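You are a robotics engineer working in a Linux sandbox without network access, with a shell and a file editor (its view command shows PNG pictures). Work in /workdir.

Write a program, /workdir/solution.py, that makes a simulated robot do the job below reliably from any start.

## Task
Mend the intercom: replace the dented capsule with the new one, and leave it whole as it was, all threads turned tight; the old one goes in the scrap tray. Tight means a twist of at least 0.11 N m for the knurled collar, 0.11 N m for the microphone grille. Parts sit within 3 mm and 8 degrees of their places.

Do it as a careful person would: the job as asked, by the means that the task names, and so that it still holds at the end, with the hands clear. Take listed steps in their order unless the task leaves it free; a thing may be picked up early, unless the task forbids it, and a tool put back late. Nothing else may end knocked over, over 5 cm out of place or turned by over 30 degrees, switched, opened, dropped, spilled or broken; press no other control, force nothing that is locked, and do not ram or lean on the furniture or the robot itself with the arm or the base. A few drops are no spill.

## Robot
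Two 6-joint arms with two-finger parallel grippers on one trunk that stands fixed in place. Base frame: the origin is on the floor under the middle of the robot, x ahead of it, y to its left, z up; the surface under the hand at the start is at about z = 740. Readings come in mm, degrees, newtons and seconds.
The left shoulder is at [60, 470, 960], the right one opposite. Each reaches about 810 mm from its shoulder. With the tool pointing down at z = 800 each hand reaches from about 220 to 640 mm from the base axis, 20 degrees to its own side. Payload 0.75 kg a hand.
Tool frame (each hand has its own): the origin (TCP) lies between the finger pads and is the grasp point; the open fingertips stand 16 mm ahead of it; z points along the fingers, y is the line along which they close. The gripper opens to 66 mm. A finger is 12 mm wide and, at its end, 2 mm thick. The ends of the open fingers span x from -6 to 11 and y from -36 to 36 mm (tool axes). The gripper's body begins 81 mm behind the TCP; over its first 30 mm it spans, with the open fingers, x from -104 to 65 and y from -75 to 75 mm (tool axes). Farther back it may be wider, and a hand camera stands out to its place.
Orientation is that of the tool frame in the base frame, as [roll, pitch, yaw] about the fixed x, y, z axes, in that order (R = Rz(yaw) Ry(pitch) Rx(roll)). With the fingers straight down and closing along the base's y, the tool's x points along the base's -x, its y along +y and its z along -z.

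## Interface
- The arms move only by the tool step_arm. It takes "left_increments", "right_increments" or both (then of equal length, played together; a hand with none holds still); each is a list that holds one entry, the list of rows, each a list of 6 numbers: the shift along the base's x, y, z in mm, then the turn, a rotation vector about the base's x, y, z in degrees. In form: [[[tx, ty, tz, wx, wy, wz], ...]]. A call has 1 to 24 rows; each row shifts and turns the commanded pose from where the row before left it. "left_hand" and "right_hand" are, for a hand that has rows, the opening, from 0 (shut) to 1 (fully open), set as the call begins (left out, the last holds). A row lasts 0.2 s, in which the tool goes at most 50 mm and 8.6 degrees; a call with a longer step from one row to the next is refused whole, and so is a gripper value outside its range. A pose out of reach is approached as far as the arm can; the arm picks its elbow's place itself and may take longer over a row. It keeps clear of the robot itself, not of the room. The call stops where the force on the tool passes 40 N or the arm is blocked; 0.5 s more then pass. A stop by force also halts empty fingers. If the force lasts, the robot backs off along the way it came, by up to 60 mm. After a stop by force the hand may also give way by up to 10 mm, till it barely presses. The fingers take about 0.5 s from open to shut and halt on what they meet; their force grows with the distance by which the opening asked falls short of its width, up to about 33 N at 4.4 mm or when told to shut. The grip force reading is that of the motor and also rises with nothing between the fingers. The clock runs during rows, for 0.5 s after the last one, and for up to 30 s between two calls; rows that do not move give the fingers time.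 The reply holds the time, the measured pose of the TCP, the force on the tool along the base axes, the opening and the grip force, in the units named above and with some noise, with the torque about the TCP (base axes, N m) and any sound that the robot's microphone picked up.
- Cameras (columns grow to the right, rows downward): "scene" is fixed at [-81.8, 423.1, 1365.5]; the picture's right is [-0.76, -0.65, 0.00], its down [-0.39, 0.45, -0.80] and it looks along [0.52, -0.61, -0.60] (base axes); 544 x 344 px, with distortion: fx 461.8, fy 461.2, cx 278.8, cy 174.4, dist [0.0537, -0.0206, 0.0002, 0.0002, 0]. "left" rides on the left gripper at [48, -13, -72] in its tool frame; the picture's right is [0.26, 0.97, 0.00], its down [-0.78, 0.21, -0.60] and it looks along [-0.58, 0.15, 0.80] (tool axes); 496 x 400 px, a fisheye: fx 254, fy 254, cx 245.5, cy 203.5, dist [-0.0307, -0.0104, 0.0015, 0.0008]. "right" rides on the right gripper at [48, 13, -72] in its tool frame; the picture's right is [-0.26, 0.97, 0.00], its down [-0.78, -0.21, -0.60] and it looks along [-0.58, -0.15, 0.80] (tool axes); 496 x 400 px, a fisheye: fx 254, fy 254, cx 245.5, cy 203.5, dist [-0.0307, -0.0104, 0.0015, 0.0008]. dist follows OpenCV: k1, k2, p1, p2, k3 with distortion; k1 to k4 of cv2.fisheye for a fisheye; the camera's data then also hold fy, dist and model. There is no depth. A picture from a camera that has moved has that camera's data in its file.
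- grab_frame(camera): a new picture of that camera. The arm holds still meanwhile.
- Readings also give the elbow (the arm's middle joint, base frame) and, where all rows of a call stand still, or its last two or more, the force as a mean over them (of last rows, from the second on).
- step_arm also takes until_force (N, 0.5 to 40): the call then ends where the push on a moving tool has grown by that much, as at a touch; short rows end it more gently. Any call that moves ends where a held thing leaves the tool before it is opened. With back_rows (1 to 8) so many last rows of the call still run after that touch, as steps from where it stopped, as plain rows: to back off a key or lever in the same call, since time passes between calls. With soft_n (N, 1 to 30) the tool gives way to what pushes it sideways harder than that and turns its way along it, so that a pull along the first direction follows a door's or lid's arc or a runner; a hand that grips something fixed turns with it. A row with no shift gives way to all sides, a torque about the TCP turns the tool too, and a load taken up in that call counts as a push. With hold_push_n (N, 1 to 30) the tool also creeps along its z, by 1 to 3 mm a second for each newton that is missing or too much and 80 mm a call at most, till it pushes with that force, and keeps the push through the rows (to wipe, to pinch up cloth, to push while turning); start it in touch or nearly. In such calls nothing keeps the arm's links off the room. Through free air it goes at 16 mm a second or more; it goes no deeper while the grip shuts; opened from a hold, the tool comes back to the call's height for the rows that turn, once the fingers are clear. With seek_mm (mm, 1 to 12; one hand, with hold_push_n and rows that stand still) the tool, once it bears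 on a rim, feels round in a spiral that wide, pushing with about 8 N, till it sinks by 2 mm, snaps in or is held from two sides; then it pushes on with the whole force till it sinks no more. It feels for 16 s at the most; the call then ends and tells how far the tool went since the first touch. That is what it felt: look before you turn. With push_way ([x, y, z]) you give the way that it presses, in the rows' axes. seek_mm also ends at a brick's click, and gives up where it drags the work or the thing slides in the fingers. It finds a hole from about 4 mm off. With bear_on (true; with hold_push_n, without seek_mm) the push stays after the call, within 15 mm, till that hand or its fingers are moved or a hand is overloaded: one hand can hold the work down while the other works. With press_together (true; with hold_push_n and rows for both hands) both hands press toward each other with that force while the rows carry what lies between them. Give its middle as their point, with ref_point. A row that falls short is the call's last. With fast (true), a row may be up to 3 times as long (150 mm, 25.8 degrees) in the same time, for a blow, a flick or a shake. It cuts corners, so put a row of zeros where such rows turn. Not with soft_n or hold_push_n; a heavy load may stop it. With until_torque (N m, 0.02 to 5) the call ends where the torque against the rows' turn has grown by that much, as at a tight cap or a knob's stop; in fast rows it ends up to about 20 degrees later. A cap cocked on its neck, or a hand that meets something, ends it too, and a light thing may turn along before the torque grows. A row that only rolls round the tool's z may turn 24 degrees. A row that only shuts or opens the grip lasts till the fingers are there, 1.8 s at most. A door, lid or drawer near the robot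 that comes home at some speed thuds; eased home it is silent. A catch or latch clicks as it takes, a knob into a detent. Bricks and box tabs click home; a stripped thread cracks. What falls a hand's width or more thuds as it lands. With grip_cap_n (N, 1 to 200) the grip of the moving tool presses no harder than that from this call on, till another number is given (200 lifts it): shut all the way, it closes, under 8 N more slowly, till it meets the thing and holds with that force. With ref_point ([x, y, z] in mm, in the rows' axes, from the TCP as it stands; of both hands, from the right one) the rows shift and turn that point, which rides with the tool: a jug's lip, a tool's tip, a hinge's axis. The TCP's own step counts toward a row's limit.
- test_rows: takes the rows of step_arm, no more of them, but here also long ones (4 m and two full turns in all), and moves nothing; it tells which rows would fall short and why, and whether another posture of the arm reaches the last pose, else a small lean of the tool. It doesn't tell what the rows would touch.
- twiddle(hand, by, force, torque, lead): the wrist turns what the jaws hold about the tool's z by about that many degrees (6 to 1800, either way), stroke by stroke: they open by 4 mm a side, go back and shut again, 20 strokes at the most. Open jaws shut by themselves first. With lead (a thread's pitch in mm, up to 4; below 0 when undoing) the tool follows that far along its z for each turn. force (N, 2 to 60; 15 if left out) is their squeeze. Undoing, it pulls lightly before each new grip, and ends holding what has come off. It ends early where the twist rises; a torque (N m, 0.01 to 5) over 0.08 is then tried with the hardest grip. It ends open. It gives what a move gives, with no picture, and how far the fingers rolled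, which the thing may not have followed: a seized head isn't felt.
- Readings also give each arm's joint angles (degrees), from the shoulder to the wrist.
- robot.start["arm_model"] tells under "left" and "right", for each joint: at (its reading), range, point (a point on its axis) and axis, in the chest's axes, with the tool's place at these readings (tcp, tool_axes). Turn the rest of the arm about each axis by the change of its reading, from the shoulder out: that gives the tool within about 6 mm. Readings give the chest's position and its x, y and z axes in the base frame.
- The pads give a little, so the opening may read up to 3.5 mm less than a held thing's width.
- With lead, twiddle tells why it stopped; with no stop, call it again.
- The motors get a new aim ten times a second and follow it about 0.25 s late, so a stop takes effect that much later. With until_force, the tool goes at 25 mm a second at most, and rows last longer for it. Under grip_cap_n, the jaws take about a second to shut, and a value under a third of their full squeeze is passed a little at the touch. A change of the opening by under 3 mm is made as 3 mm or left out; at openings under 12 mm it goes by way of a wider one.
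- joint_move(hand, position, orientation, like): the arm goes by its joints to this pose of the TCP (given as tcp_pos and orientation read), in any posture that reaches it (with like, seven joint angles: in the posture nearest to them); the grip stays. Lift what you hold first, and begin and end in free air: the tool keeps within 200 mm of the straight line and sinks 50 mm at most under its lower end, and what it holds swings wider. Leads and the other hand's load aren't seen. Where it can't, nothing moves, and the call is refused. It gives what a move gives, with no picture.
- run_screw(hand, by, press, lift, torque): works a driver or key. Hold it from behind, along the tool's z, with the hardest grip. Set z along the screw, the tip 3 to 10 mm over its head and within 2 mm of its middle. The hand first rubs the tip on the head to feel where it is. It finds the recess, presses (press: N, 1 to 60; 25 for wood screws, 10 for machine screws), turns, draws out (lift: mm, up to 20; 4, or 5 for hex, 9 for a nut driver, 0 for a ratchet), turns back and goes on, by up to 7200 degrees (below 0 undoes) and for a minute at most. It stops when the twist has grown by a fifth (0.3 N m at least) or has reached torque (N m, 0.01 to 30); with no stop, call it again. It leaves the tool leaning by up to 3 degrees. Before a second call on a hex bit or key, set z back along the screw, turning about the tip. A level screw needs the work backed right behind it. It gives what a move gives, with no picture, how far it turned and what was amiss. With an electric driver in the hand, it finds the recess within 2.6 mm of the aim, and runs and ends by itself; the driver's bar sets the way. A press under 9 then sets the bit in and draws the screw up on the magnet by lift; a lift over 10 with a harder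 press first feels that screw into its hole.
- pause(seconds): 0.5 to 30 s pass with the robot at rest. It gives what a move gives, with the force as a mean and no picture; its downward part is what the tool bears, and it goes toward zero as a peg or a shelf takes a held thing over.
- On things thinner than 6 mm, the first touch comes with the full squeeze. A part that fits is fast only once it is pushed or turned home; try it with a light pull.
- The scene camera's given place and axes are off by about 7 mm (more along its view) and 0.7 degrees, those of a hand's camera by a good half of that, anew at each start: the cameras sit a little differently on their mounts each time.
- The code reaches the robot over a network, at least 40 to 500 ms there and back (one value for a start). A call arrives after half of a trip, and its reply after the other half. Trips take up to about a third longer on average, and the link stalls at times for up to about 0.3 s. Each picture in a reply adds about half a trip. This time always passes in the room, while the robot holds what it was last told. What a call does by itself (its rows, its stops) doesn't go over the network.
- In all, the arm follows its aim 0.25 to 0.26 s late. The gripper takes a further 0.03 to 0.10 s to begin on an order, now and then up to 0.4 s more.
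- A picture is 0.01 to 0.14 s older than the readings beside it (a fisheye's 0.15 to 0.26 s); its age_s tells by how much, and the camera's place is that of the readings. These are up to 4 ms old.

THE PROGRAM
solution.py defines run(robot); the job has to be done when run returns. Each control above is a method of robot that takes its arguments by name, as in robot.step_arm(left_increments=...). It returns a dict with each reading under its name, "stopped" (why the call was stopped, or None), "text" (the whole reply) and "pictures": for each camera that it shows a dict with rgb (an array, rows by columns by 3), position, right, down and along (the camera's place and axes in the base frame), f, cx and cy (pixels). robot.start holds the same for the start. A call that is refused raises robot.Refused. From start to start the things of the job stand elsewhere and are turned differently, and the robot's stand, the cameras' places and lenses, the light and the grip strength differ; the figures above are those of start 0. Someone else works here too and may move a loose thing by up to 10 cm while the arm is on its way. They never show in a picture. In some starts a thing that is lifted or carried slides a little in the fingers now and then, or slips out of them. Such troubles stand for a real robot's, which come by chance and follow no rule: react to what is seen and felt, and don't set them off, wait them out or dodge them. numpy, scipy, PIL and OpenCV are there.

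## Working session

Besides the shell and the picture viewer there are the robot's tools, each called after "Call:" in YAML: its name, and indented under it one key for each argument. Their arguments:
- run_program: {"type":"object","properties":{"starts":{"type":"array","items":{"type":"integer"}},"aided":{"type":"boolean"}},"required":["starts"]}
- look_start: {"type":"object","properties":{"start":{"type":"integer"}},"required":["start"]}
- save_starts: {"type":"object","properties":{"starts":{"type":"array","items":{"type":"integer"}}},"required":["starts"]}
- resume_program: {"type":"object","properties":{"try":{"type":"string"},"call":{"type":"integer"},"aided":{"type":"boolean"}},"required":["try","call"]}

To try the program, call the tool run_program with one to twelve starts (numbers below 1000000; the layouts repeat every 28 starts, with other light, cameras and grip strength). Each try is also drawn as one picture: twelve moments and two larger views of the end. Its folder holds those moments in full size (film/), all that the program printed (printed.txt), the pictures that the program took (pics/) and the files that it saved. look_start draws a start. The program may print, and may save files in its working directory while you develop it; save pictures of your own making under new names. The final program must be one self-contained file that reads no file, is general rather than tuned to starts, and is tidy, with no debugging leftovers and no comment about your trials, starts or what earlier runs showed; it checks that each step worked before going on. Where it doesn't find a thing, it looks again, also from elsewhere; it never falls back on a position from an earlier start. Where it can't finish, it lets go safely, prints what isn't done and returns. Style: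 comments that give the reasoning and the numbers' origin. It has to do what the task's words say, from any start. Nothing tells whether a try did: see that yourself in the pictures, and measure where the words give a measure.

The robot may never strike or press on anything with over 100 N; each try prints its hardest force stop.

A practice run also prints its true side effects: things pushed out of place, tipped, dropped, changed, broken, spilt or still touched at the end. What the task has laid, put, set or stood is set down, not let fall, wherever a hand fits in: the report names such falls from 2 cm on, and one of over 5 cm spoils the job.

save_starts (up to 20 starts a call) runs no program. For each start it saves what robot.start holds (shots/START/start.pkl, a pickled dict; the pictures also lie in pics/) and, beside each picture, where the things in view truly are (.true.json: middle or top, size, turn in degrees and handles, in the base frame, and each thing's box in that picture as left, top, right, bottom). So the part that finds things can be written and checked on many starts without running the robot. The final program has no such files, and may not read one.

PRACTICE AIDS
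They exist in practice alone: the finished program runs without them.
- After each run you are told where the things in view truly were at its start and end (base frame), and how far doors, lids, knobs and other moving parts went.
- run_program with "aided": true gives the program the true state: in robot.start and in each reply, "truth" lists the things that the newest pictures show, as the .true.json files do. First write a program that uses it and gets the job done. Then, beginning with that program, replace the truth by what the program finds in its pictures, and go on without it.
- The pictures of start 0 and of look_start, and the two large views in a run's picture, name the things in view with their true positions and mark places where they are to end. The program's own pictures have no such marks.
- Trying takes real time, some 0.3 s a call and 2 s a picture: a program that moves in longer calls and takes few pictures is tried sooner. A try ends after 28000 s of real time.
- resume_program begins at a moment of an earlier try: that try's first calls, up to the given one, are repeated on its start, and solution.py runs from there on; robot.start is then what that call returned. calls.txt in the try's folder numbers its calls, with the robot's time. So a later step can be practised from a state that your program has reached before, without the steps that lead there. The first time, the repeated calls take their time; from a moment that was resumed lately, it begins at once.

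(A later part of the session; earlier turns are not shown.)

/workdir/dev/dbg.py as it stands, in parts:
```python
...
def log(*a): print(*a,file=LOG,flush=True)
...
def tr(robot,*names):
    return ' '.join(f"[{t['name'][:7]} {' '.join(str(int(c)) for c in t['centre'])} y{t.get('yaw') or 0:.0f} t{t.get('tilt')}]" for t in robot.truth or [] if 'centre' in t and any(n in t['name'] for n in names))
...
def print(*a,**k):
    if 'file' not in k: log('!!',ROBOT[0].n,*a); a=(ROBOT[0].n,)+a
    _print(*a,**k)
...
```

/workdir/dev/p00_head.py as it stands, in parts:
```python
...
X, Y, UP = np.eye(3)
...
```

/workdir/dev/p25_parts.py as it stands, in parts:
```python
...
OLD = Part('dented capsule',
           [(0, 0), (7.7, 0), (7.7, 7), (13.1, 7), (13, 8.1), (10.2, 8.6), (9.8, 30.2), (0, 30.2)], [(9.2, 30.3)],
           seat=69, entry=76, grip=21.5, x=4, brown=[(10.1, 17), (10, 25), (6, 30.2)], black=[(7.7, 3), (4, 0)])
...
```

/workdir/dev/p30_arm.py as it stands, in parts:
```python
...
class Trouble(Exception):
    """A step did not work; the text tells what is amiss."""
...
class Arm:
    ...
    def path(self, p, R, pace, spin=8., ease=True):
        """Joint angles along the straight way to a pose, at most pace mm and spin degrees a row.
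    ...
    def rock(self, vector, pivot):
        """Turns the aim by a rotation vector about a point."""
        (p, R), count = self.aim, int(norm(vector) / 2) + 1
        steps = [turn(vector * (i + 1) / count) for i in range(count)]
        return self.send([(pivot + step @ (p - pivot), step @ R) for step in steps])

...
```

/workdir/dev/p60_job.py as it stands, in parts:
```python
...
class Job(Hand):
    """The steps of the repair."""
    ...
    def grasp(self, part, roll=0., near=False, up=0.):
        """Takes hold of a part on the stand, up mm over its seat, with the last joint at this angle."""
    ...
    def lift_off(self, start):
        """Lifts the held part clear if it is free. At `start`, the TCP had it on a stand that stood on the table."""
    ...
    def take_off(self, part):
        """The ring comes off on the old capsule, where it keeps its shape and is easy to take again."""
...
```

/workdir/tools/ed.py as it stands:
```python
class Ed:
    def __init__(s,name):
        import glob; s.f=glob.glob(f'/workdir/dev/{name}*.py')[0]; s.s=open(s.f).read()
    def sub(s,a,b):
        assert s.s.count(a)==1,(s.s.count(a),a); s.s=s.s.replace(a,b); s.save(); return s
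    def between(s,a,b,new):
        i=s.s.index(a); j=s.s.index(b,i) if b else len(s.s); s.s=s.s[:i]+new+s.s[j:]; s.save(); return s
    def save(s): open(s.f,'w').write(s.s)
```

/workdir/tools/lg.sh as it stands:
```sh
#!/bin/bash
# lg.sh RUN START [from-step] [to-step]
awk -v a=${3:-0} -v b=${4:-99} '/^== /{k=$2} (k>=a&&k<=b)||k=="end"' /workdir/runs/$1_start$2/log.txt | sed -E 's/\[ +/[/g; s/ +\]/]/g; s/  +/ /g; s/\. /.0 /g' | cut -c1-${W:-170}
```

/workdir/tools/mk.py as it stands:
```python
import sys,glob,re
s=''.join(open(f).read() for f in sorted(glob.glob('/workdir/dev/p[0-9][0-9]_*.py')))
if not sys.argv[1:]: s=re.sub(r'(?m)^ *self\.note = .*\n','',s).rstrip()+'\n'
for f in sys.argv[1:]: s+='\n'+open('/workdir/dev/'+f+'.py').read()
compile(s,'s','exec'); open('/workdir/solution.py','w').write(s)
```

```bash
cd /workdir; for s in 250 127 45 15 17 94 252 253; do echo "# $s"; W=110 tools/lg.sh 081 $s 6 6 | grep -E "rock|pop|lift|push" | awk '/rock/{n++; if(n>2) {last=$0; next}} {if(last){print "  ..."n-2" more; "last; last=""}; if(/push/) n=0; print}' ; done; grep -h " lift " runs/081_start*/log.txt | sed -E 's/\[ +/[/; s/ +\]/]/' | awk '{gsub(/[\[\]]/,""); if ($3>17) printf "%s/%s/%s ", $3,$4,$5}'
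```

```text
# 250
 280 push 0 False [346.4 4.2 841.] F [1.3 2.7 1.]
 rock 2 [-0.3 0.2 0.1] [-0.7 -1.3 -0.4] [-0.4 -0.8 -0.2] [0.21, 0.39, -0.01]
 rock -2 [0.3 -0.2 0.2] [0.7 1.3 -0.3] [-3.2 -4.2 0.3] [-0.07, -0.54, -0.01]
  ...2 more;  rock -2 [-0.1 -0.8 0.3] [0.6 1.4 0.5] [-5.8 -9.6 -5.5] [0.05, -0.5, 0.03]
 >> 285 step_arm heard: pop
  ...3 more;  rock 2 [-0.7 -0.2 0.4] [-1.0 -1.3 -0.] [-0.6 0.0 2.5] [-0.05, 0.14, 0.01]
 290 lift [9.8 0.1] 0.94
 292 lift [16.9 -0.2] 0.96
== end 311 555.4 [interco 345 -3 778 y-169 t0] [shock r 378 -382 752 y148 t0] [pop fil 323 -213 751 y-155 t0] 
# 127
 310 push 0 False [349.5 -85.4 840.8] F [0.0 0.5 0.]
 rock 2 [-0.2 0.4 0.4] [-0.8 -1.4 -0.2] [-0.8 -1.4 -0.1] [0.4, 0.3, -0.01]
 rock -2 [0.4 -0.5 -0.4] [0.9 1.5 0.3] [0.6 2.1 0.] [-0.3, -0.34, 0.03]
  ...4 more;  rock -2 [0.3 -0.6 -0.2] [1.0 1.4 0.3] [1.3 1.6 -0.5] [-0.31, -0.32, 0.02]
 318 push 0 False [349.7 -85.5 840.9] F [1.6 2.7 -0.1]
 rock 3 [-0.2 0.6 1.2] [-1.3 -2.3 -0.1] [-0.5 -2.6 -0.1] [0.51, 0.29, -0.03]
 >> 320 step_arm heard: pop
 rock -3 [1.0 -1.2 1.4] [1.7 2.1 0.4] [-1.2 -1.4 0.] [0.02, -0.11, 0.01]
 325 lift [11.7 -0.1] 0.95
 327 lift [18.4 0.1] 0.93
== end 346 654.7 [interco 345 -91 778 y-39 t0] [shock r 437 -354 752 y-75 t0] [pop fil 456 -158 751 y-24 t0] [
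# 45
 244 push 0 False [428.6 -105.6 842.8] F [-0.1 -0.4 -0.2]
 rock 2 [-0.7 0.4 0.3] [-1.3 -1.1 -0.] [-4.5 -4.4 -0.4] [0.46, 0.16, -0.01]
 rock -2 [0.3 0.1 0.4] [1.1 0.9 0.6] [2.7 2.1 0.5] [-0.44, -0.16, 0.07]
  ...2 more;  rock -2 [0.9 -0.7 0.4] [1.0 0.9 0.4] [-2.1 -2.2 -0.6] [-0.35, -0.57, 0.05]
 >> 249 step_arm heard: pop
  ...3 more;  rock 2 [-0.5 0.8 0.9] [-1.3 -1.4 0.2] [0.6 1.3 0.1] [0.02, 0.2, -0.01]
 254 lift [11.2 0.1] 0.99
 256 lift [17.6 -0.] 0.94
== end 274 449.8 [interco 427 -109 778 y-141 t0] [shock r 307 -6 752 y-129 t0] [pop fil 319 -186 751 y-82 t0] 
# 15
 280 push 0 False [349.4 -85.4 841.4] F [-1.2 -1.7 -0.]
 rock 2 [0.1 0.5 0.6] [-0.7 -1.2 -0.2] [2.7 2.7 -0.3] [0.08, 0.44, 0.01]
 rock -2 [0.1 -0.2 -0.2] [0.9 1.3 0.2] [0.3 1.3 0.4] [-0.4, -0.29, 0.07]
  ...4 more;  rock -2 [0.1 -0.2 0.2] [0.7 1.2 0.4] [1.6 2.2 1.] [-0.27, -0.3, 0.08]
 288 push 0 False [349.5 -85.4 841.7] F [2.2 2.5 0.3]
 rock 3 [-0.1 0.8 1.1] [-1.4 -2.2 0.1] [1.1 0.2 -0.1] [0.47, 0.26, -0.01]
 rock -3 [0.1 -0.5 0.] [1.4 2.2 0.7] [1.0 1.9 -0.1] [-0.27, -0.38, 0.05]
  ...1 more;  rock 3 [-0.4 0.6 1.2] [-1.3 -2.1 0.2] [-1.1 -1.0 0.] [0.49, 0.2, 0.0]
 >> 292 step_arm heard: pop
  ...2 more;  rock -3 [1.0 -1.0 1.3] [1.6 2.2 0.2] [-1.6 -2.9 1.] [0.01, -0.15, 0.03]
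 297 lift [11.0 -0.4] 0.93
 299 lift [14.5 -0.4] 0.95
# 17
 270 push 0 False [430.9 -108.0 842.6] F [-2.0 -1.9 0.3]
 rock 2 [-0.3 0.2 -0.2] [-1.1 -0.9 -0.] [-0.2 -2.1 0.] [0.46, 0.13, 0.03]
 rock -2 [0.4 -0.1 0.1] [1.1 1.0 0.8] [1.9 2.3 -0.7] [-0.42, -0.19, 0.08]
  ...1 more;  rock 2 [-0.5 0.4 -0.4] [-1.2 -1.1 0.3] [-0.1 0.2 0.2] [0.35, 0.32, -0.02]
 >> 274 step_arm heard: pop
  ...2 more;  rock -2 [0.6 0.0 1.2] [1.3 1.2 0.3] [-4.9 -4.7 -0.2] [0.06, -0.1, 0.01]
 279 lift [6.7 0.3] 0.96
 281 lift [16.0 0.6] 0.95
== end 300 445.1 [interco 429 -111 778 y-142 t0] [shock r 363 -318 752 y-163 t0] [pop fil 380 -229 751 y150 t0
# 94
 238 push 0 False [435.0 -143.3 842.3] F [2.5 2.4 0.5]
 rock 2 [-0.3 0.1 0.1] [-1.0 -1.0 -0.4] [-0.3 -1.1 -0.9] [0.44, 0.19, -0.05]
 rock -2 [0.1 -0.3 0.4] [1.2 1.0 -0.1] [-0.7 -1.2 -2.1] [-0.22, -0.39, -0.01]
  ...4 more;  rock -2 [0.2 -0.3 0.4] [1.3 0.9 -0.2] [-1.8 -1.1 0.7] [-0.2, -0.41, 0.04]
 246 push 0 False [435.0 -143.6 842.8] F [-1.6 -1.7 -2.]
 rock 3 [-0.5 0.2 0.6] [-1.8 -1.6 -1.] [0.5 -0.6 0.3] [0.51, 0.23, -0.05]
 >> 248 step_arm heard: pop
 rock -3 [1.4 -1.2 2.3] [2.1 1.7 -0.5] [-1.4 -1.8 -1.5] [-0.04, -0.13, 0.01]
 253 lift [13.0 -0.1] 0.91
 255 lift [19.4 -0.4] 0.90
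# 252
 218 push 0 False [346.2 -49.7 840.7] F [3.2 4.5 -0.2]
 rock 2 [-0.2 -0.1 -0.1] [-0.8 -0.9 -0.4] [0.5 -1.0 -0.2] [0.36, 0.19, -0.03]
 rock -2 [0.3 -0.2 0.4] [0.8 1.2 -0.] [-2.5 -1.5 -0.1] [0.01, -0.48, -0.04]
  ...4 more;  rock -2 [0.3 -0.2 0.2] [1.0 1.4 0.1] [-1.4 0.4 0.5] [-0.05, -0.48, -0.04]
 226 push 0 False [346.1 -49.8 840.6] F [2.2 3.5 -0.1]
 rock 3 [-0.7 0.0 0.] [-1.4 -2.1 -0.2] [0.4 1.7 0.2] [0.36, 0.4, -0.07]
 rock -3 [0.5 -0.4 0.4] [1.5 2.1 0.1] [-0.9 -0.7 0.] [-0.04, -0.57, -0.01]
 >> 229 step_arm heard: pop
  ...1 more;  rock 3 [-1.1 0.4 1.4] [-1.6 -2.3 0.4] [-1.0 -0.2 0.5] [0.0, 0.03, -0.04]
 234 lift [9.7 0.3] 0.96
 236 lift [16.4 0.3] 0.95
== end 252 406.8 [interco 344 -49 778 y-59 t0] [shock r 259 -151 752 y-49 t0] [pop fil 349 -182 751 y-102 t0] 
# 253
 236 push 0 False [369.2 -119.1 841.3] F [2.7 3.9 -0.3]
 rock 2 [-0.3 0.2 0.4] [-1.0 -1.3 -0.6] [-1.5 -1.7 -0.1] [0.49, 0.2, -0.05]
 rock -2 [-0.3 0.0 0.2] [0.9 1.2 0.1] [0.7 0.6 -0.3] [-0.32, -0.27, -0.03]
  ...4 more;  rock -2 [-0.2 -0.1 0.4] [1.1 1.3 0.3] [2.5 5.4 1.] [-0.42, -0.24, 0.01]
 244 push 0 False [369.0 -119.0 841.8] F [2.8 3.3 0.2]
 rock 3 [-0.4 0.6 1.1] [-1.5 -2.0 -0.1] [2.2 1.1 0.2] [0.44, 0.36, -0.06]
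 rock -3 [-0.3 -0.1 0.7] [1.6 1.9 0.6] [-1.1 -0.3 0.8] [-0.25, -0.47, 0.09]
  ...4 more;  rock -3 [-0.4 -0.4 1.] [1.6 2.0 0.6] [2.3 4.1 0.4] [-0.42, -0.29, 0.04]
 252 push 0 False [368.7 -119.1 842.2] F [1.8 2.0 -1.7]
 rock 4 [-0.6 0.7 1.9] [-2.1 -2.7 -0.2] [-0.7 -1.1 -1.4] [0.54, 0.33, -0.07]
 rock -4 [-0.2 -0.5 1.3] [2.2 2.6 0.6] [1.2 2.3 -3.3] [-0.31, -0.55, 0.05]
 >> 255 step_arm heard: pop
  ...1 more;  rock 4 [-1.2 1.4 3.6] [-2.2 -2.8 0.4] [0.2 -0.4 -1.7] [0.14, 0.03, -0.03]
 260 lift [11.2 -0.1] 0.97
 262 lift [17.8 -0.1] 0.96
== end 281 443.2 [interco 365 -121 778 y-91 t0] [shock r 256 -172 752 y-80 t0] [pop fil 318 -258 751 y-132 t0]
58.1/-1.7/0.89 21.4/-0./0.92 41.9/-0.7/0.83 18.4/0.1/0.93 58.8/-1.5/0.95 20./0.1/0.91 42.1/-0.3/0.81 57.4/-1.6/0.87 20.9/-0.2/0.94 41.4/-0.4/0.80 57./-1.6/0.91 24.9/0.1/0.90 41.2/0.1/0.79 56./-1.4/0.93 22./-0.2/0.91 41.1/-0.6/0.84 58./-1.8/0.94 20.6/0.3/0.88 41./-0.4/0.84 17.8/-0.1/0.96 59.3/-1.7/0.91 22.1/-0.1/0.90 42.2/0./0.81 17.6/-0./0.94 56.7/-1.6/0.81 22.8/-0.3/0.89 41.5/-0.1/0.75 19.4/-0.4/0.90 
```

```bash
cd /workdir; cat > /tmp/w/e2.py <<'EOF'
import sys; sys.path.insert(0,'/workdir/tools')
from ed import Ed
e=Ed('p60')
e.between("    def pull(self):","    def take_off(self, part):",'''    def pull(self):
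        """Works the old capsule loose by rocking it. A pull alone would lift the whole microphone.

        The rocking bears on the rim of the stand's foot, so that has to stay on the table. A pull of
        4 N helps, but is near the stand's weight and may lift it, so only the first round has one.
        """
        arm = self.arm
        self.grasp(OLD)
        p, R = arm.p, arm.R
        arm.push(4)
        for size in (2, 3, 4, 5, 6):
            axis, pivot, now = R[:, 0], arm.aim[0] - 26 * UP, 0
            for goal in (size, -size) * 3:
                if 'pop' not in arm.heard:
                    arm.rock(axis * (goal - now), pivot)
                    now = goal
            arm.rock(axis * -now, pivot)
            if 'pop' in arm.heard:
                break
            arm.go(p, R, pace=2, learn=0.)
        if not self.lift_off(p):
            raise Trouble('the dented capsule does not come out')

''')
EOF
python3 /tmp/w/e2.py
cat > dev/x16.py <<'EOF'
# test of the rare paths: a lift with the capsule still fast (from a hand that a pull has raised), then a pull that is too hard
_pull=Job.pull
def pull(self):
    arm = self.arm
    if not self.tries:
        self.grasp(OLD); p=arm.p
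        for _ in range(3): arm.push(7)
        r=self.lift_off(p); log('  TEST lift_off ->',r,arm.p-p,tr(arm.robot,'intercom mic'))
        if not r: raise Trouble('the dented capsule does not come out')
        return
    push=arm.push
    def hard(f,*a):
        if f==4: push(7,*a); f=7
        return push(f,*a)
    arm.push=hard
    go=arm.go
    def g(*a,**k):
        go(*a,**k); log('     go ->',arm.p,arm.force)
    arm.go=g
    try: _pull(self)
    finally: del arm.push, arm.go
Job.pull=pull
EOF
python3 tools/mk.py dbg x16 go7
```

```text
(no output)
```

Call:
run_program:
  starts: [250,253,127,45,254,255]
  aided: true

```text
start 250: the program ran to its end; ended at 636 s after 356 calls; force stops 0; side effects: none; picture: runs/082_start250/film.png
truly, at the start (base frame, mm): intercom microphone middle [347.0, 4.0, 778.0], turned -168.0 degrees; new capsule middle [392.0, -170.0, 763.0], turned 8.0 degrees; microphone grille middle [347.0, 4.0, 831.0], turned -168.0 degrees; scrap tray top [375.0, 229.0, 744.0], turned -105.0 degrees; capsule board middle [425.0, -202.0, 748.0], turned -88.0 degrees; scrap tray middle [375.0, 229.0, 751.0], turned -105.0 degrees; intercom leaflet middle [611.0, -88.0, 873.0], turned -96.0 degrees
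truly, at the end (base frame, mm): intercom microphone middle [346.0, 0.0, 778.0], turned -171.0 degrees; shock ring middle [442.0, -395.0, 752.0], turned 115.0 degrees; pop filter middle [322.0, -231.0, 751.0], turned 175.0 degrees; new capsule middle [392.0, -170.0, 763.0], turned 8.0 degrees; knurled collar middle [366.0, -307.0, 750.0], turned -122.0 degrees; microphone grille middle [292.0, -140.0, 768.0], turned -94.0 degrees; dented capsule middle [442.0, -395.0, 755.0], turned 115.0 degrees; scrap tray top [375.0, 229.0, 744.0], turned -105.0 degrees; capsule board middle [425.0, -202.0, 748.0], turned -88.0 degrees; intercom leaflet middle [611.0, -88.0, 873.0], turned -96.0 degrees; scrap tray middle [375.0, 229.0, 751.0], turned -105.0 degrees; t-shirt middle [548.0, 455.0, 751.0], its own corners (two of the hem, then the upper outer ends) [[705.0, 501.0, 749.0], [705.0, 409.0, 750.0], [603.0, 355.0, 750.0], [603.0, 556.0, 750.0]], the middle of its top edge [731.0, 455.0, 742.0], 29% lying open
254 Trying again, since the dented capsule does not come out.
356 done 356 636

start 253: the program ran to its end; ended at 603 s after 377 calls; force stops 0; side effects: none; picture: runs/082_start253/film.png
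truly, at the start (base frame, mm): intercom microphone middle [367.0, -116.0, 778.0], turned -90.0 degrees; new capsule middle [405.0, -291.0, 764.0], turned 58.0 degrees; microphone grille middle [367.0, -116.0, 831.0], turned -90.0 degrees; scrap tray top [431.0, 114.0, 744.0], turned -68.0 degrees; scrap tray middle [431.0, 114.0, 751.0], turned -68.0 degrees; capsule board middle [411.0, -267.0, 748.0], turned -102.0 degrees; intercom leaflet middle [675.0, -35.0, 873.0], turned -103.0 degrees
truly, at the end (base frame, mm): intercom microphone middle [364.0, -125.0, 778.0], turned -91.0 degrees; shock ring middle [531.0, -410.0, 752.0], turned -132.0 degrees; pop filter middle [456.0, -364.0, 751.0], turned -100.0 degrees; new capsule middle [405.0, -291.0, 764.0], turned 58.0 degrees; knurled collar middle [257.0, -184.0, 750.0], turned 55.0 degrees; microphone grille middle [307.0, -22.0, 768.0], turned 59.0 degrees; dented capsule middle [531.0, -410.0, 755.0], turned -132.0 degrees; scrap tray top [431.0, 114.0, 744.0], turned -68.0 degrees; capsule board middle [411.0, -267.0, 748.0], turned -102.0 degrees; intercom leaflet middle [675.0, -35.0, 873.0], turned -103.0 degrees
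127 Trying again, since the arm was stopped on its way.
303 Trying again, since the dented capsule does not come out.
377 done 377 603

start 127: the program ran to its end; ended at 685 s after 359 calls; force stops 0; side effects: none; picture: runs/082_start127/film.png
truly, at the start (base frame, mm): intercom microphone middle [345.0, -91.0, 778.0], turned -41.0 degrees; new capsule middle [384.0, -234.0, 752.0], turned -111.0 degrees; microphone grille middle [345.0, -91.0, 831.0], turned -41.0 degrees; scrap tray top [448.0, 155.0, 744.0], turned -119.0 degrees; scrap tray middle [448.0, 155.0, 751.0], turned -119.0 degrees; capsule board middle [458.0, -250.0, 748.0], turned -83.0 degrees; intercom leaflet middle [662.0, -98.0, 873.0], turned -95.0 degrees
truly, at the end (base frame, mm): intercom microphone middle [346.0, -92.0, 778.0], turned -40.0 degrees; shock ring middle [424.0, -352.0, 752.0], turned -75.0 degrees; pop filter middle [317.0, -215.0, 751.0], turned -111.0 degrees; new capsule middle [563.0, -473.0, 755.0], turned 133.0 degrees; knurled collar middle [342.0, -320.0, 750.0], turned 29.0 degrees; microphone grille middle [452.0, -157.0, 768.0], turned 62.0 degrees; dented capsule middle [424.0, -352.0, 755.0], turned -75.0 degrees; scrap tray top [448.0, 155.0, 744.0], turned -119.0 degrees; capsule board middle [458.0, -250.0, 748.0], turned -83.0 degrees; intercom leaflet middle [662.0, -98.0, 873.0], turned -95.0 degrees
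283 Trying again, since the arm was stopped on its way.
359 done 359 684

start 45: the program ran to its end; ended at 441 s after 271 calls; force stops 0; side effects: none; picture: runs/082_start45/film.png
truly, at the start (base frame, mm): intercom microphone middle [433.0, -110.0, 778.0], turned -147.0 degrees; new capsule middle [504.0, -258.0, 755.0], turned -46.0 degrees; microphone grille middle [433.0, -110.0, 831.0], turned -147.0 degrees; scrap tray top [437.0, 67.0, 744.0], turned -99.0 degrees; scrap tray middle [437.0, 67.0, 751.0], turned -99.0 degrees; capsule board middle [464.0, -304.0, 748.0], turned -104.0 degrees; intercom leaflet middle [672.0, -69.0, 873.0], turned -100.0 degrees; t-shirt middle [598.0, 355.0, 751.0], its own corners (two of the hem, then the upper outer ends) [[755.0, 400.0, 749.0], [755.0, 308.0, 750.0], [653.0, 255.0, 750.0], [653.0, 456.0, 750.0]], the middle of its top edge [781.0, 355.0, 742.0], 29% lying open
truly, at the end (base frame, mm): intercom microphone middle [432.0, -110.0, 778.0], turned -144.0 degrees; shock ring middle [366.0, -318.0, 752.0], turned -165.0 degrees; pop filter middle [380.0, -230.0, 751.0], turned 149.0 degrees; new capsule middle [504.0, -258.0, 755.0], turned -46.0 degrees; knurled collar middle [305.0, -171.0, 750.0], turned -4.0 degrees; microphone grille middle [319.0, -51.0, 768.0], turned -58.0 degrees; dented capsule middle [367.0, -318.0, 755.0], turned -164.0 degrees; scrap tray top [437.0, 67.0, 744.0], turned -99.0 degrees; capsule board middle [464.0, -304.0, 748.0], turned -104.0 degrees; intercom leaflet middle [672.0, -69.0, 873.0], turned -100.0 degrees; scrap tray middle [437.0, 67.0, 751.0], turned -99.0 degrees
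271 done 271 441

start 254: the program ran to its end; ended at 415 s after 252 calls; force stops 0; side effects: none; picture: runs/082_start254/film.png
truly, at the start (base frame, mm): intercom microphone middle [323.0, -152.0, 778.0], turned -114.0 degrees; new capsule middle [387.0, -310.0, 763.0], turned -118.0 degrees; microphone grille middle [323.0, -152.0, 831.0], turned -114.0 degrees; scrap tray top [368.0, 77.0, 744.0], turned -74.0 degrees; scrap tray middle [368.0, 77.0, 751.0], turned -74.0 degrees; capsule board middle [415.0, -342.0, 748.0], turned -81.0 degrees; intercom leaflet middle [623.0, -176.0, 873.0], turned -79.0 degrees; t-shirt middle [548.0, 305.0, 751.0], its own corners (two of the hem, then the upper outer ends) [[705.0, 351.0, 749.0], [705.0, 259.0, 750.0], [603.0, 205.0, 750.0], [603.0, 406.0, 750.0]], the middle of its top edge [731.0, 305.0, 742.0], 29% lying open
truly, at the end (base frame, mm): intercom microphone middle [323.0, -152.0, 778.0], turned -113.0 degrees; shock ring middle [423.0, -440.0, 752.0], turned -155.0 degrees; pop filter middle [440.0, -194.0, 751.0], turned 172.0 degrees; new capsule middle [387.0, -310.0, 763.0], turned -118.0 degrees; knurled collar middle [300.0, -30.0, 750.0], turned 4.0 degrees; microphone grille middle [407.0, -75.0, 768.0], turned -36.0 degrees; dented capsule middle [423.0, -440.0, 755.0], turned -158.0 degrees; scrap tray top [368.0, 77.0, 744.0], turned -74.0 degrees; capsule board middle [415.0, -342.0, 748.0], turned -81.0 degrees; intercom leaflet middle [623.0, -176.0, 873.0], turned -79.0 degrees; t-shirt middle [548.0, 305.0, 751.0], its own corners (two of the hem, then the upper outer ends) [[705.0, 351.0, 749.0], [705.0, 259.0, 750.0], [603.0, 205.0, 750.0], [603.0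, 406.0, 750.0]], the middle of its top edge [731.0, 305.0, 742.0], 29% lying open
252 done 252 414

start 255: the program ran to its end; ended at 599 s after 358 calls; force stops 0; side effects: none; picture: runs/082_start255/film.png
truly, at the start (base frame, mm): intercom microphone middle [353.0, -125.0, 778.0], turned -112.0 degrees; new capsule middle [449.0, -303.0, 763.0], turned 119.0 degrees; microphone grille middle [353.0, -125.0, 831.0], turned -112.0 degrees; scrap tray top [433.0, 108.0, 744.0], turned -87.0 degrees; scrap tray middle [433.0, 108.0, 751.0], turned -87.0 degrees; capsule board middle [406.0, -295.0, 748.0], turned -64.0 degrees; intercom leaflet middle [621.0, -153.0, 873.0], turned -86.0 degrees; t-shirt middle [548.0, 355.0, 751.0], its own corners (two of the hem, then the upper outer ends) [[705.0, 401.0, 749.0], [705.0, 309.0, 750.0], [603.0, 255.0, 750.0], [603.0, 456.0, 750.0]], the middle of its top edge [731.0, 355.0, 742.0], 29% lying open
truly, at the end (base frame, mm): intercom microphone middle [348.0, -132.0, 778.0], turned -112.0 degrees; shock ring middle [382.0, -576.0, 752.0], turned -118.0 degrees; pop filter middle [394.0, -485.0, 751.0], turned -165.0 degrees; new capsule middle [449.0, -303.0, 763.0], turned 119.0 degrees; knurled collar middle [486.0, -470.0, 750.0], turned -104.0 degrees; microphone grille middle [408.0, -396.0, 768.0], turned -61.0 degrees; dented capsule middle [381.0, -576.0, 755.0], turned -121.0 degrees; scrap tray top [433.0, 108.0, 744.0], turned -87.0 degrees; capsule board middle [406.0, -295.0, 748.0], turned -64.0 degrees; t-shirt middle [548.0, 355.0, 751.0], its own corners (two of the hem, then the upper outer ends) [[705.0, 401.0, 749.0], [705.0, 309.0, 750.0], [603.0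, 255.0, 750.0], [603.0, 456.0, 750.0]], the middle of its top edge [731.0, 355.0, 742.0], 29% lying open
250 Trying again, since the dented capsule does not come out.
358 done 358 599
```

```bash
cd /workdir; for s in 250 253 127 45 254 255; do echo "# $s"; W=130 tools/lg.sh 082 $s 6 6 | grep -E "go ->|pop|lift|push|TEST|!!|shut|>>" | grep -v "== end" ; done
```

```text
# 250
 246 shut dented+shock [3.8 -0.0 32.2] w 18.2 p [347.9 8.0 840.4] q [-1.0 74.9 -1.9]
 247 push 7 False [348.2 8.0 840.9] F [-5.0 -8.6 -11.6]
 248 push 7 False [348.4 8.2 841.] F [-5.1 -7.5 -11.4]
 249 push 7 False [348.9 8.9 842.] F [-6.2 -10.0 -12.]
 253 lift [0.0 -0.1] 0.94
 TEST lift_off -> False [-2.5 -1.6 0.] [interco 344 0 778 y-172 t0]
!! 254 Trying again, since the dented capsule does not come out.
 277 inspect pop fi [321.9 -229.3 750.2] -> [321.3 -228.9 750.5] tilt 0 gap 0 0.99 [pop fil 322 -231 751 y175 t0]
 go -> [318.3 -329.8 879.3] [-1.9 -0.6 -0.4]
 go -> [347.5 3.3 882.8] [-4.1 -7.4 -0.7]
 go -> [347.4 4.3 887.3] [5.0 8.6 0.2]
 go -> [345.7 5.9 847.7] [4.8 8.3 -2.1]
 go -> [345.8 7.0 859.] [3.4 4.3 0.6]
 go -> [346.3 7.1 861.] [-5.4 -9.4 -0.5]
 go -> [346.6 7.6 844.3] [2.6 3.3 0.4]
 go -> [346.1 7.0 842.] [1.7 3.7 0.]
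 307 shut dented+shock [5.0 -0.0 33.2] w 18.2 p [345.1 5.6 841.7] q [-0.5 73.5 -2.]
 308 push 7 False [345.3 6.1 843.2] F [-2.7 -4.5 -11.7]
 309 push 7 False [346.5 5.7 843.8] F [-0.7 -1.2 -12.]
 go -> [346.4 5.6 841.9] [-4.3 -6.0 -5.]
 go -> [346.1 5.5 841.6] [0.0 0.3 -0.9]
 >> 332 step_arm heard: pop
 go -> [343.6 4.4 850.2] [-3.0 -5.7 -2.2]
 336 lift [9.5 -0.] 0.95
 go -> [344.4 5.2 856.1] [-0.8 -0.7 -1.7]
 338 lift [14.4 0.1] 0.97
!! 356 done 356 636
# 253
 295 shut dented+shock [3.3 -0.0 31.6] w 18.4 p [370.9 -116.0 840.1] q [-1.8 63.5 1.]
 296 push 7 False [370.4 -117.0 839.9] F [1.6 1.6 -11.]
 297 push 7 False [370.6 -117.0 840.2] F [1.8 1.6 -11.1]
 298 push 7 False [370.8 -116.9 840.6] F [1.4 2.1 -11.]
 302 lift [2.5 2.7] 0.99
 TEST lift_off -> False [-3.3 -4.7 0.2] [interco 363 -122 781 y-91 t1]
!! 303 Trying again, since the dented capsule does not come out.
 331 inspect pop fi [457.7 -363.3 750.1] -> [458.2 -364.1 750.6] tilt 0 gap 1 0.99 [pop fil 456 -364 751 y-100 t0]
 go -> [282.8 -229.7 882.1] [0.1 1.1 0.]
 go -> [365.0 -121.9 884.9] [0.9 0.4 -2.]
 go -> [369.1 -119.5 893.3] [0.5 1.8 -0.7]
 go -> [367.1 -123.3 852.3] [0.1 1.0 -0.8]
 go -> [368.0 -121.1 840.9] [2.8 3.2 -0.8]
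 349 shut dented+shock [4.8 0.0 32.3] w 18.2 p [367.1 -120.8 840.8] q [-2.5 62.0 2.2]
 350 push 7 False [366.9 -121.1 841.] F [-1.0 -0.7 -12.2]
 351 push 7 False [367.1 -121.0 841.3] F [-0.1 -0.2 -14.1]
 >> 352 step_arm heard: pop
 go -> [368.1 -120.9 851.6] [4.8 5.0 0.2]
 357 lift [12.0 0.] 0.97
 go -> [367.0 -121.7 859.4] [-0.7 -0.6 -0.5]
 359 lift [18.6 -0.1] 0.94
!! 377 done 377 603
# 127
 329 shut dented+shock [4.1 -0.0 32.7] w 18.5 p [349.8 -86.4 842.] q [-4.1 62.5 5.5]
 >> 330 step_arm heard: pop
 330 push 7 False [350.4 -85.8 846.3] F [-2.2 -1.3 -6.]
 331 push 7 False [353.7 -83.8 855.9] F [1.3 2.4 -3.5]
 332 push 7 False [357.1 -81.6 866.] F [1.4 1.9 -3.9]
 336 lift [12.5 0.] 0.93
 338 lift [17.7 0.1] 0.93
 TEST lift_off -> True [0.6 0.1 17.7] [interco 346 -92 778 y-40 t0]
!! 359 done 359 684
# 45
 244 shut dented+shock [3.9 0.0 32.2] w 18.5 p [434.0 -107.2 843.1] q [3.0 68.9 -2.2]
 >> 245 step_arm heard: pop
 245 push 7 False [434.9 -106.0 847.8] F [-2.2 -2.3 -5.1]
 246 push 7 False [437.5 -103.6 854.5] F [1.2 0.6 -4.2]
 247 push 7 False [440.0 -99.4 861.6] F [0.8 0.6 -4.]
 251 lift [6.1 0.4] 0.98
 253 lift [15.2 0.2] 0.97
 TEST lift_off -> True [-0.1 0.1 15.2] [interco 432 -110 778 y-144 t0]
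!! 271 done 271 441
# 254
 225 shut dented+shock [3.5 -0.0 32.2] w 18.4 p [328.4 -154.7 841.3] q [-1.9 57.5 -1.7]
 >> 226 step_arm heard: pop
 226 push 7 False [329.2 -154.0 847.] F [1.8 2.0 -5.2]
 227 push 7 False [330.8 -153.0 852.5] F [1.8 2.2 -3.8]
 228 push 7 False [332.7 -152.4 857.9] F [0.4 1.0 -4.2]
 232 lift [11.5 -0.2] 0.94
 234 lift [17.1 -0.4] 0.93
 TEST lift_off -> True [-0.8 -1.9 17.1] [interco 323 -152 778 y-113 t0]
!! 252 done 252 414
# 255
 242 shut dented+shock [4.9 -0.0 32.7] w 18.4 p [355.9 -120.9 841.6] q [0.1 59.0 4.2]
 243 push 7 False [355.7 -121.1 841.8] F [1.2 1.0 -10.7]
 244 push 7 False [355.3 -121.3 841.9] F [0.7 1.0 -11.8]
 245 push 7 False [355.3 -121.2 842.2] F [2.3 1.9 -11.1]
 249 lift [1.2 1.8] 0.96
 >> 250 step_arm heard: pop
 TEST lift_off -> False [-3.3 -4.5 1.5] [interco 348 -132 780 y-112 t2]
!! 250 Trying again, since the dented capsule does not come out.
 273 inspect pop fi [395.1 -485.2 750.5] -> [395.1 -484.6 749.8] tilt 0 gap -1 0.97 [pop fil 394 -485 751 y-165 t0]
 go -> [438.3 -469.0 878.3] [2.1 0.7 -0.7]
 go -> [349.8 -129.6 889.4] [-0.5 -0.9 -1.]
 go -> [352.1 -128.7 891.3] [-1.3 -1.3 -1.6]
 go -> [353.4 -127.7 854.4] [-0.9 -0.5 -0.4]
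 go -> [352.2 -128.3 853.5] [3.0 1.0 0.5]
 go -> [350.9 -129.8 840.7] [-1.5 -1.4 -0.6]
 292 shut dented+shock [4.6 0.0 31.7] w 18.2 p [350.7 -127.6 841.1] q [0.2 58.0 3.6]
 293 push 7 False [351.3 -127.4 844.5] F [-0.0 -0.8 -5.3]
 294 push 7 False [353.2 -125.4 851.] F [0.2 0.4 -4.7]
 go -> [352.3 -125.5 846.9] [1.5 2.0 6.4]
 go -> [350.9 -127.6 842.1] [1.4 2.7 -0.1]
 go -> [350.7 -127.5 841.8] [2.5 2.0 -0.8]
 go -> [351.1 -127.7 841.2] [1.9 2.1 0.]
 go -> [351.0 -127.4 841.4] [1.1 1.9 -0.4]
 go -> [350.1 -128.7 849.5] [2.3 2.6 -1.8]
 338 lift [9.1 -0.1] 0.95
 go -> [350.5 -128.5 856.8] [0.4 -0.5 -1.8]
 340 lift [15.7 -0.2] 0.95
!! 358 done 358 599
```

```bash
cd /workdir; python3 tools/sheet.py runs/079_start244 1150 1445 /tmp/w/s1.png | awk '{print $1,$2,$5,$6,$7,$8,$9,$10,$11,$12,$13,$14,$15}' | head -70; python3 -c "
import cv2
im=cv2.imread('/tmp/w/s1.png'); print(im.shape)
import numpy as np
t=[im[i:i+300,j:j+372] for i in range(0,im.shape[0],300) for j in range(0,1488,372)]
t=[cv2.resize(x,(186,150),interpolation=cv2.INTER_AREA) for x in t]
while len(t)%8: t.append(0*t[0])
cv2.imwrite('/tmp/w/sheet.png',np.vstack([np.hstack(t[i:i+8]) for i in range(0,len(t),8)]))"
```

```text
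761 1154.0 [386. -58. 818.] z [-0.51 0.15 -0.84] yaw -17  
764 1159.3 [369. -62. 788.] z [-0.51 0.15 -0.85] yaw -18  
766 1162.0 [360. -60. 769.] z [-0.51 0.16 -0.84] yaw -18  
768 1163.9 [357. -61. 768.] z [-0.51 0.16 -0.84] yaw -18  
779 1178.8 [348. -59. 790.] z [-0.52 0.16 -0.84] yaw -18  
790 1193.8 [ 378. -611. 800.] z [ 0.09 -0.86 -0.51] yaw -81
812 1230.0 [ 337. -600. 850.] z [-0.01 -0.06 -1. ] yaw -23
816 1238.6 [ 327. -664. 851.] z [-0.01 -0.07 -1. ] yaw 34
824 1252.4 [ 377. -659. 811.] z [-0.12 0.53 -0.84] yaw -80 
826 1256.7 [ 364. -642. 775.] z [-0.12 0.53 -0.84] yaw -80 
828 1259.0 [ 364. -640. 763.] z [-0.13 0.53 -0.84] yaw -80 
830 1261.2 [ 367. -643. 759.] z [-0.13 0.53 -0.84] yaw -80 
841 1276.0 [ 365. -634. 780.] z [-0.12 0.53 -0.84] yaw -80 
848 1291.2 [ 396. -543. 800.] z [ 0.27 -0.77 -0.58] yaw -70
869 1326.5 [ 349. -533. 850.] z [ 0.01 -0.06 -1. ] yaw
873 1335.5 [ 351. -579. 849.] z [-0. -0.07 -1. ] yaw 50
880 1347.2 [ 419. -550. 819.] z [-0.58 0.05 -0.82] yaw -13 
882 1350.9 [ 403. -550. 795.] z [-0.58 0.05 -0.82] yaw -13 
885 1354.7 [ 396. -550. 785.] z [-0.57 0.05 -0.82] yaw -13 
896 1369.3 [ 390. -547. 805.] z [-0.57 0.07 -0.82] yaw -13 
907 1385.9 [ 380. -611. 802.] z [ 0.1 -0.84 -0.54] yaw -81
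926 1418.5 [ 335. -600. 851.] z [-0. -0.07 -1. ] yaw -23
930 1427.1 [ 336. -656. 851.] z [-0.01 -0.06 -1. ] yaw 36
936 1440.3 [ 362. -169. 949.] z [ 0.06 -0.03 -1. ] yaw
938 1444.4 [ 362. -172. 880.] z [ 0.05 -0.03 -1. ] yaw
(2100, 1488, 3)
```

View /tmp/w/sheet.png

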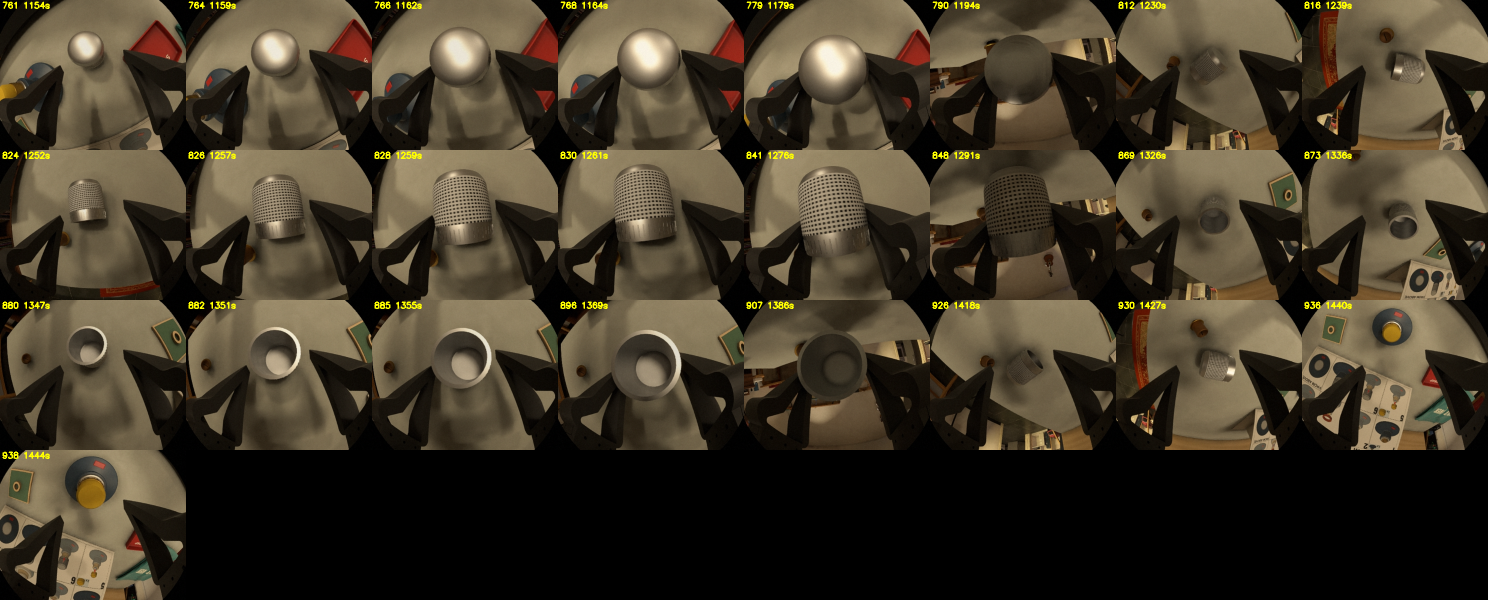

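```bash
cd /workdir; python3 tools/sheet.py runs/079_start244 775 880 /tmp/w/s1.png | cut -c1-100; echo; python3 tools/sheet.py runs/079_start244 1095 1150 /tmp/w/s2.png | cut -c1-100; echo;  python3 tools/sheet.py runs/079_start251 930 1030 /tmp/w/s3.png | cut -c1-100; python3 -c "
import cv2
import numpy as np
t=[]
for k in (1,2,3):
    im=cv2.imread(f'/tmp/w/s{k}.png')
    t+=[im[i:i+300,j:j+372] for i in range(0,im.shape[0],300) for j in range(0,1488,372)]
t=[cv2.resize(x,(248,200),interpolation=cv2.INTER_AREA) for x in t if x.max()]
while len(t)%6: t.append(0*t[0])
cv2.imwrite('/tmp/w/sheet.png',np.vstack([np.hstack(t[i:i+6]) for i in range(0,len(t),6)]))"
```

```text
501 784.0 552_right.png tcp [ 361. -166.  949.] z [ 0.06 -0.03 -1.  ] yaw 47
503 787.8 554_right.png tcp [ 360. -172.  879.] z [ 0.05 -0.04 -1.  ] yaw 47
508 797.9 559_right.png tcp [328.  -5. 854.] z [ 0.06 -0.01 -1.  ] yaw -63
512 806.0 564_right.png tcp [300. -42. 854.] z [ 0.06 -0.02 -1.  ] yaw -2
517 816.3 569_right.png tcp [ 360. -458.  849.] z [ 0.02 -0.06 -1.  ] yaw 5
522 824.1 574_right.png tcp [ 369. -641.  849.] z [-0.01 -0.06 -1.  ] yaw -27
526 831.6 578_right.png tcp [ 367. -689.  849.] z [-0.02 -0.05 -1.  ] yaw 33
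531 838.1 583_right.png tcp [ 424. -658.  907.] z [-0.   -0.06 -1.  ] yaw 33
534 843.9 586_right.png tcp [ 339. -682.  850.] z [-0.02 -0.06 -1.  ] yaw -35
539 853.1 592_right.png tcp [ 328. -630.  848.] z [-0.02 -0.06 -1.  ] yaw -97
546 864.8 599_right.png tcp [ 379. -710.  813.] z [-0.02 -0.06 -1.  ] yaw -5
549 869.7 602_right.png tcp [ 379. -712.  778.] z [-0.01 -0.06 -1.  ] yaw -5
551 872.1 604_right.png tcp [ 378. -711.  765.] z [-0.03 -0.06 -1.  ] yaw -5
555 878.2 608_right.png tcp [ 380. -712.  794.] z [-0.03 -0.06 -1.  ] yaw -5

720 1095.7 777_right.png tcp [ 411. -455.  762.] z [ 0.01 -0.06 -1.  ] yaw 5
727 1105.0 784_right.png tcp [ 414. -456.  796.] z [ 0.03 -0.07 -1.  ] yaw 4
731 1112.7 789_right.png tcp [ 354. -174.  885.] z [ 0.06 -0.03 -1.  ] yaw 47
735 1118.7 793_right.png tcp [ 353. -177.  871.] z [ 0.05 -0.03 -1.  ] yaw 47
739 1124.2 797_right.png tcp [ 354. -177.  864.] z [ 0.05 -0.03 -1.  ] yaw 47
740 1125.0 798_right.png tcp [ 354. -177.  864.] z [ 0.05 -0.03 -1.  ] yaw 47
754 1143.2 812_right.png tcp [ 361. -168.  879.] z [ 0.06 -0.03 -1.  ] yaw 47

570 930.0 626_right.png tcp [ 321. -104.  761.] z [ 0.02 -0.06 -1.  ] yaw 102
577 939.3 633_right.png tcp [ 321. -104.  790.] z [ 0.02 -0.06 -1.  ] yaw 103
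581 947.7 637_right.png tcp [ 369. -213.  886.] z [ 0.   -0.07 -1.  ] yaw 43
584 952.5 640_right.png tcp [ 369. -213.  872.] z [ 0.01 -0.07 -1.  ] yaw 43
588 958.7 644_right.png tcp [ 368. -213.  865.] z [-0.   -0.07 -1.  ] yaw 43
594 968.0 650_right.png tcp [ 369. -213.  865.] z [-0.   -0.07 -1.  ] yaw 43
609 989.9 666_right.png tcp [ 375. -205.  882.] z [ 0.01 -0.06 -1.  ] yaw 43
616 998.7 673_right.png tcp [ 410. -114.  824.] z [ 0.01 -0.07 -1.  ] yaw 64
621 1007.6 678_right.png tcp [ 411. -110.  790.] z [ 0.01 -0.07 -1.  ] yaw 65
626 1015.4 683_right.png tcp [ 412. -110.  776.] z [ 0.02 -0.06 -1.  ] yaw 64
630 1022.1 688_right.png tcp [ 412. -110.  807.] z [ 0.01 -0.07 -1.  ] yaw 64
```

View /tmp/w/sheet.png

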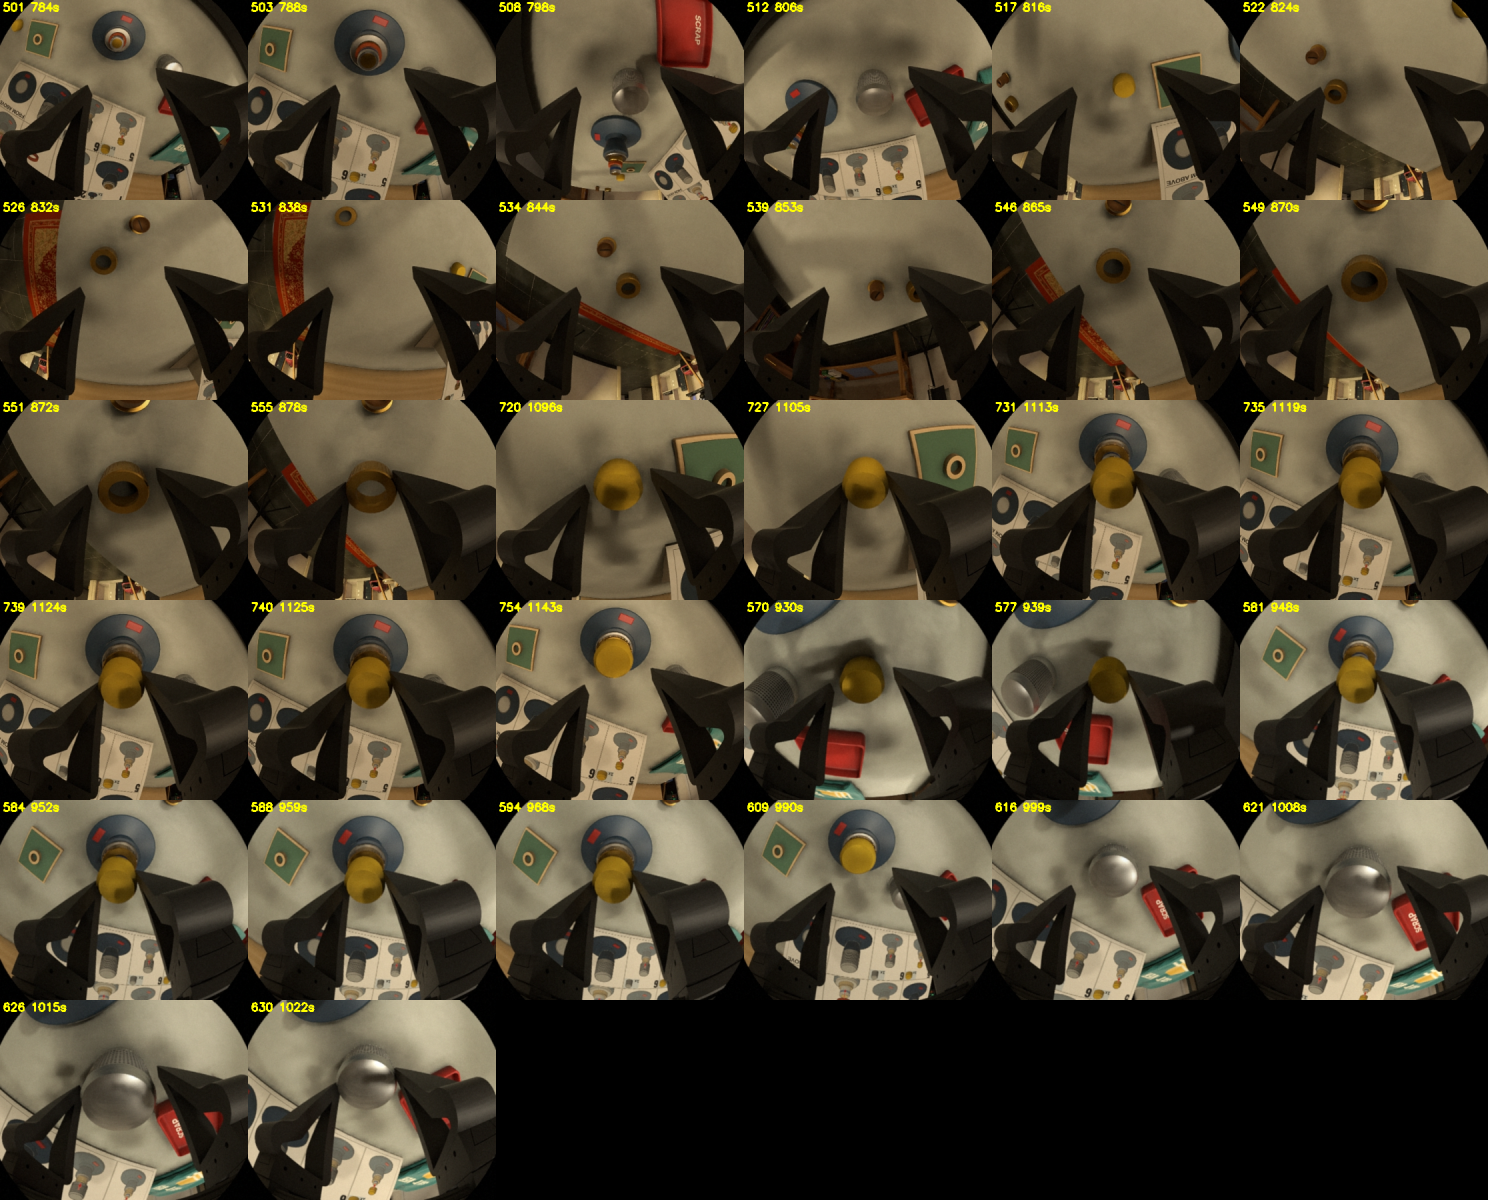

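```bash
cd /workdir; python3 tools/sheet.py runs/079_start251 1025 1300 /tmp/w/s3.png | awk '{print $1,$2,$3,$5,$6,$7,$8,$9,$10,$11,$12}' | tr '\n' ';'; python3 -c "
import cv2
import numpy as np
t=[]
for k in (3,):
    im=cv2.imread(f'/tmp/w/s{k}.png')
    t+=[im[i:i+300,j:j+372] for i in range(0,im.shape[0],300) for j in range(0,1488,372)]
t=[cv2.resize(x,(186,150),interpolation=cv2.INTER_AREA) for x in t if x.max()]
while len(t)%8: t.append(0*t[0])
cv2.imwrite('/tmp/w/sheet.png',np.vstack([np.hstack(t[i:i+8]) for i in range(0,len(t),8)]))"; ls /tmp/w/*.py | tr '\n' ' '; grep -l gaping /tmp/w/*.py tools/*.py
```

```text
636 1032.0 694_right.png [ 322. -110. 823.] z [ 0.02 -0.06;653 1061.1 711_right.png [298. -64. 865.] z [ 0.03 -0.06 -1.;657 1070.0 715_right.png [ 270. -100. 863.] z [ 0.03 -0.07;665 1084.3 724_right.png [312. -68. 820.] z [ 0.15 -0.62 -0.77];669 1091.7 728_right.png [318. -85. 793.] z [ 0.15 -0.62 -0.77];671 1094.3 730_right.png [320. -94. 782.] z [ 0.15 -0.62 -0.77];674 1098.3 733_right.png [323. -95. 781.] z [ 0.15 -0.62 -0.77];685 1114.0 744_right.png [ 324. -102. 800.] z [ 0.15 -0.63;696 1132.6 755_right.png [ 381. -582. 801.] z [ 0.17 -0.85;720 1174.5 780_right.png [ 337. -575. 848.] z [-0.06 -0.04 -1.;724 1183.7 784_right.png [ 325. -617. 850.] z [-0.06 -0.03 -1.;732 1198.5 793_right.png [ 371. -616. 813.] z [-0.2 0.54 -0.82];734 1202.2 795_right.png [ 366. -601. 790.] z [-0.21 0.54 -0.82];737 1206.4 798_right.png [ 365. -596. 782.] z [-0.2 0.54 -0.82];747 1220.8 808_right.png [ 364. -592. 806.] z [-0.19 0.53 -0.83];754 1236.7 815_right.png [ 583. -459. 802.] z [ 0.64 0.43;773 1270.6 835_right.png [ 542. -458. 849.] z [-0.03 -0.06 -1.;777 1279.6 839_right.png [ 562. -519. 849.] z [-0.04 -0.05 -1.;783 1292.7 845_right.png [ 377. -206. 949.] z [ 0.01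 -0.06;785 1296.9 847_right.png [ 375. -205. 878.] z [ 0.01 -0.07;/tmp/w/e1.py /tmp/w/e2.py /tmp/w/l250.py /tmp/w/smoke.py tools/ev.py
```

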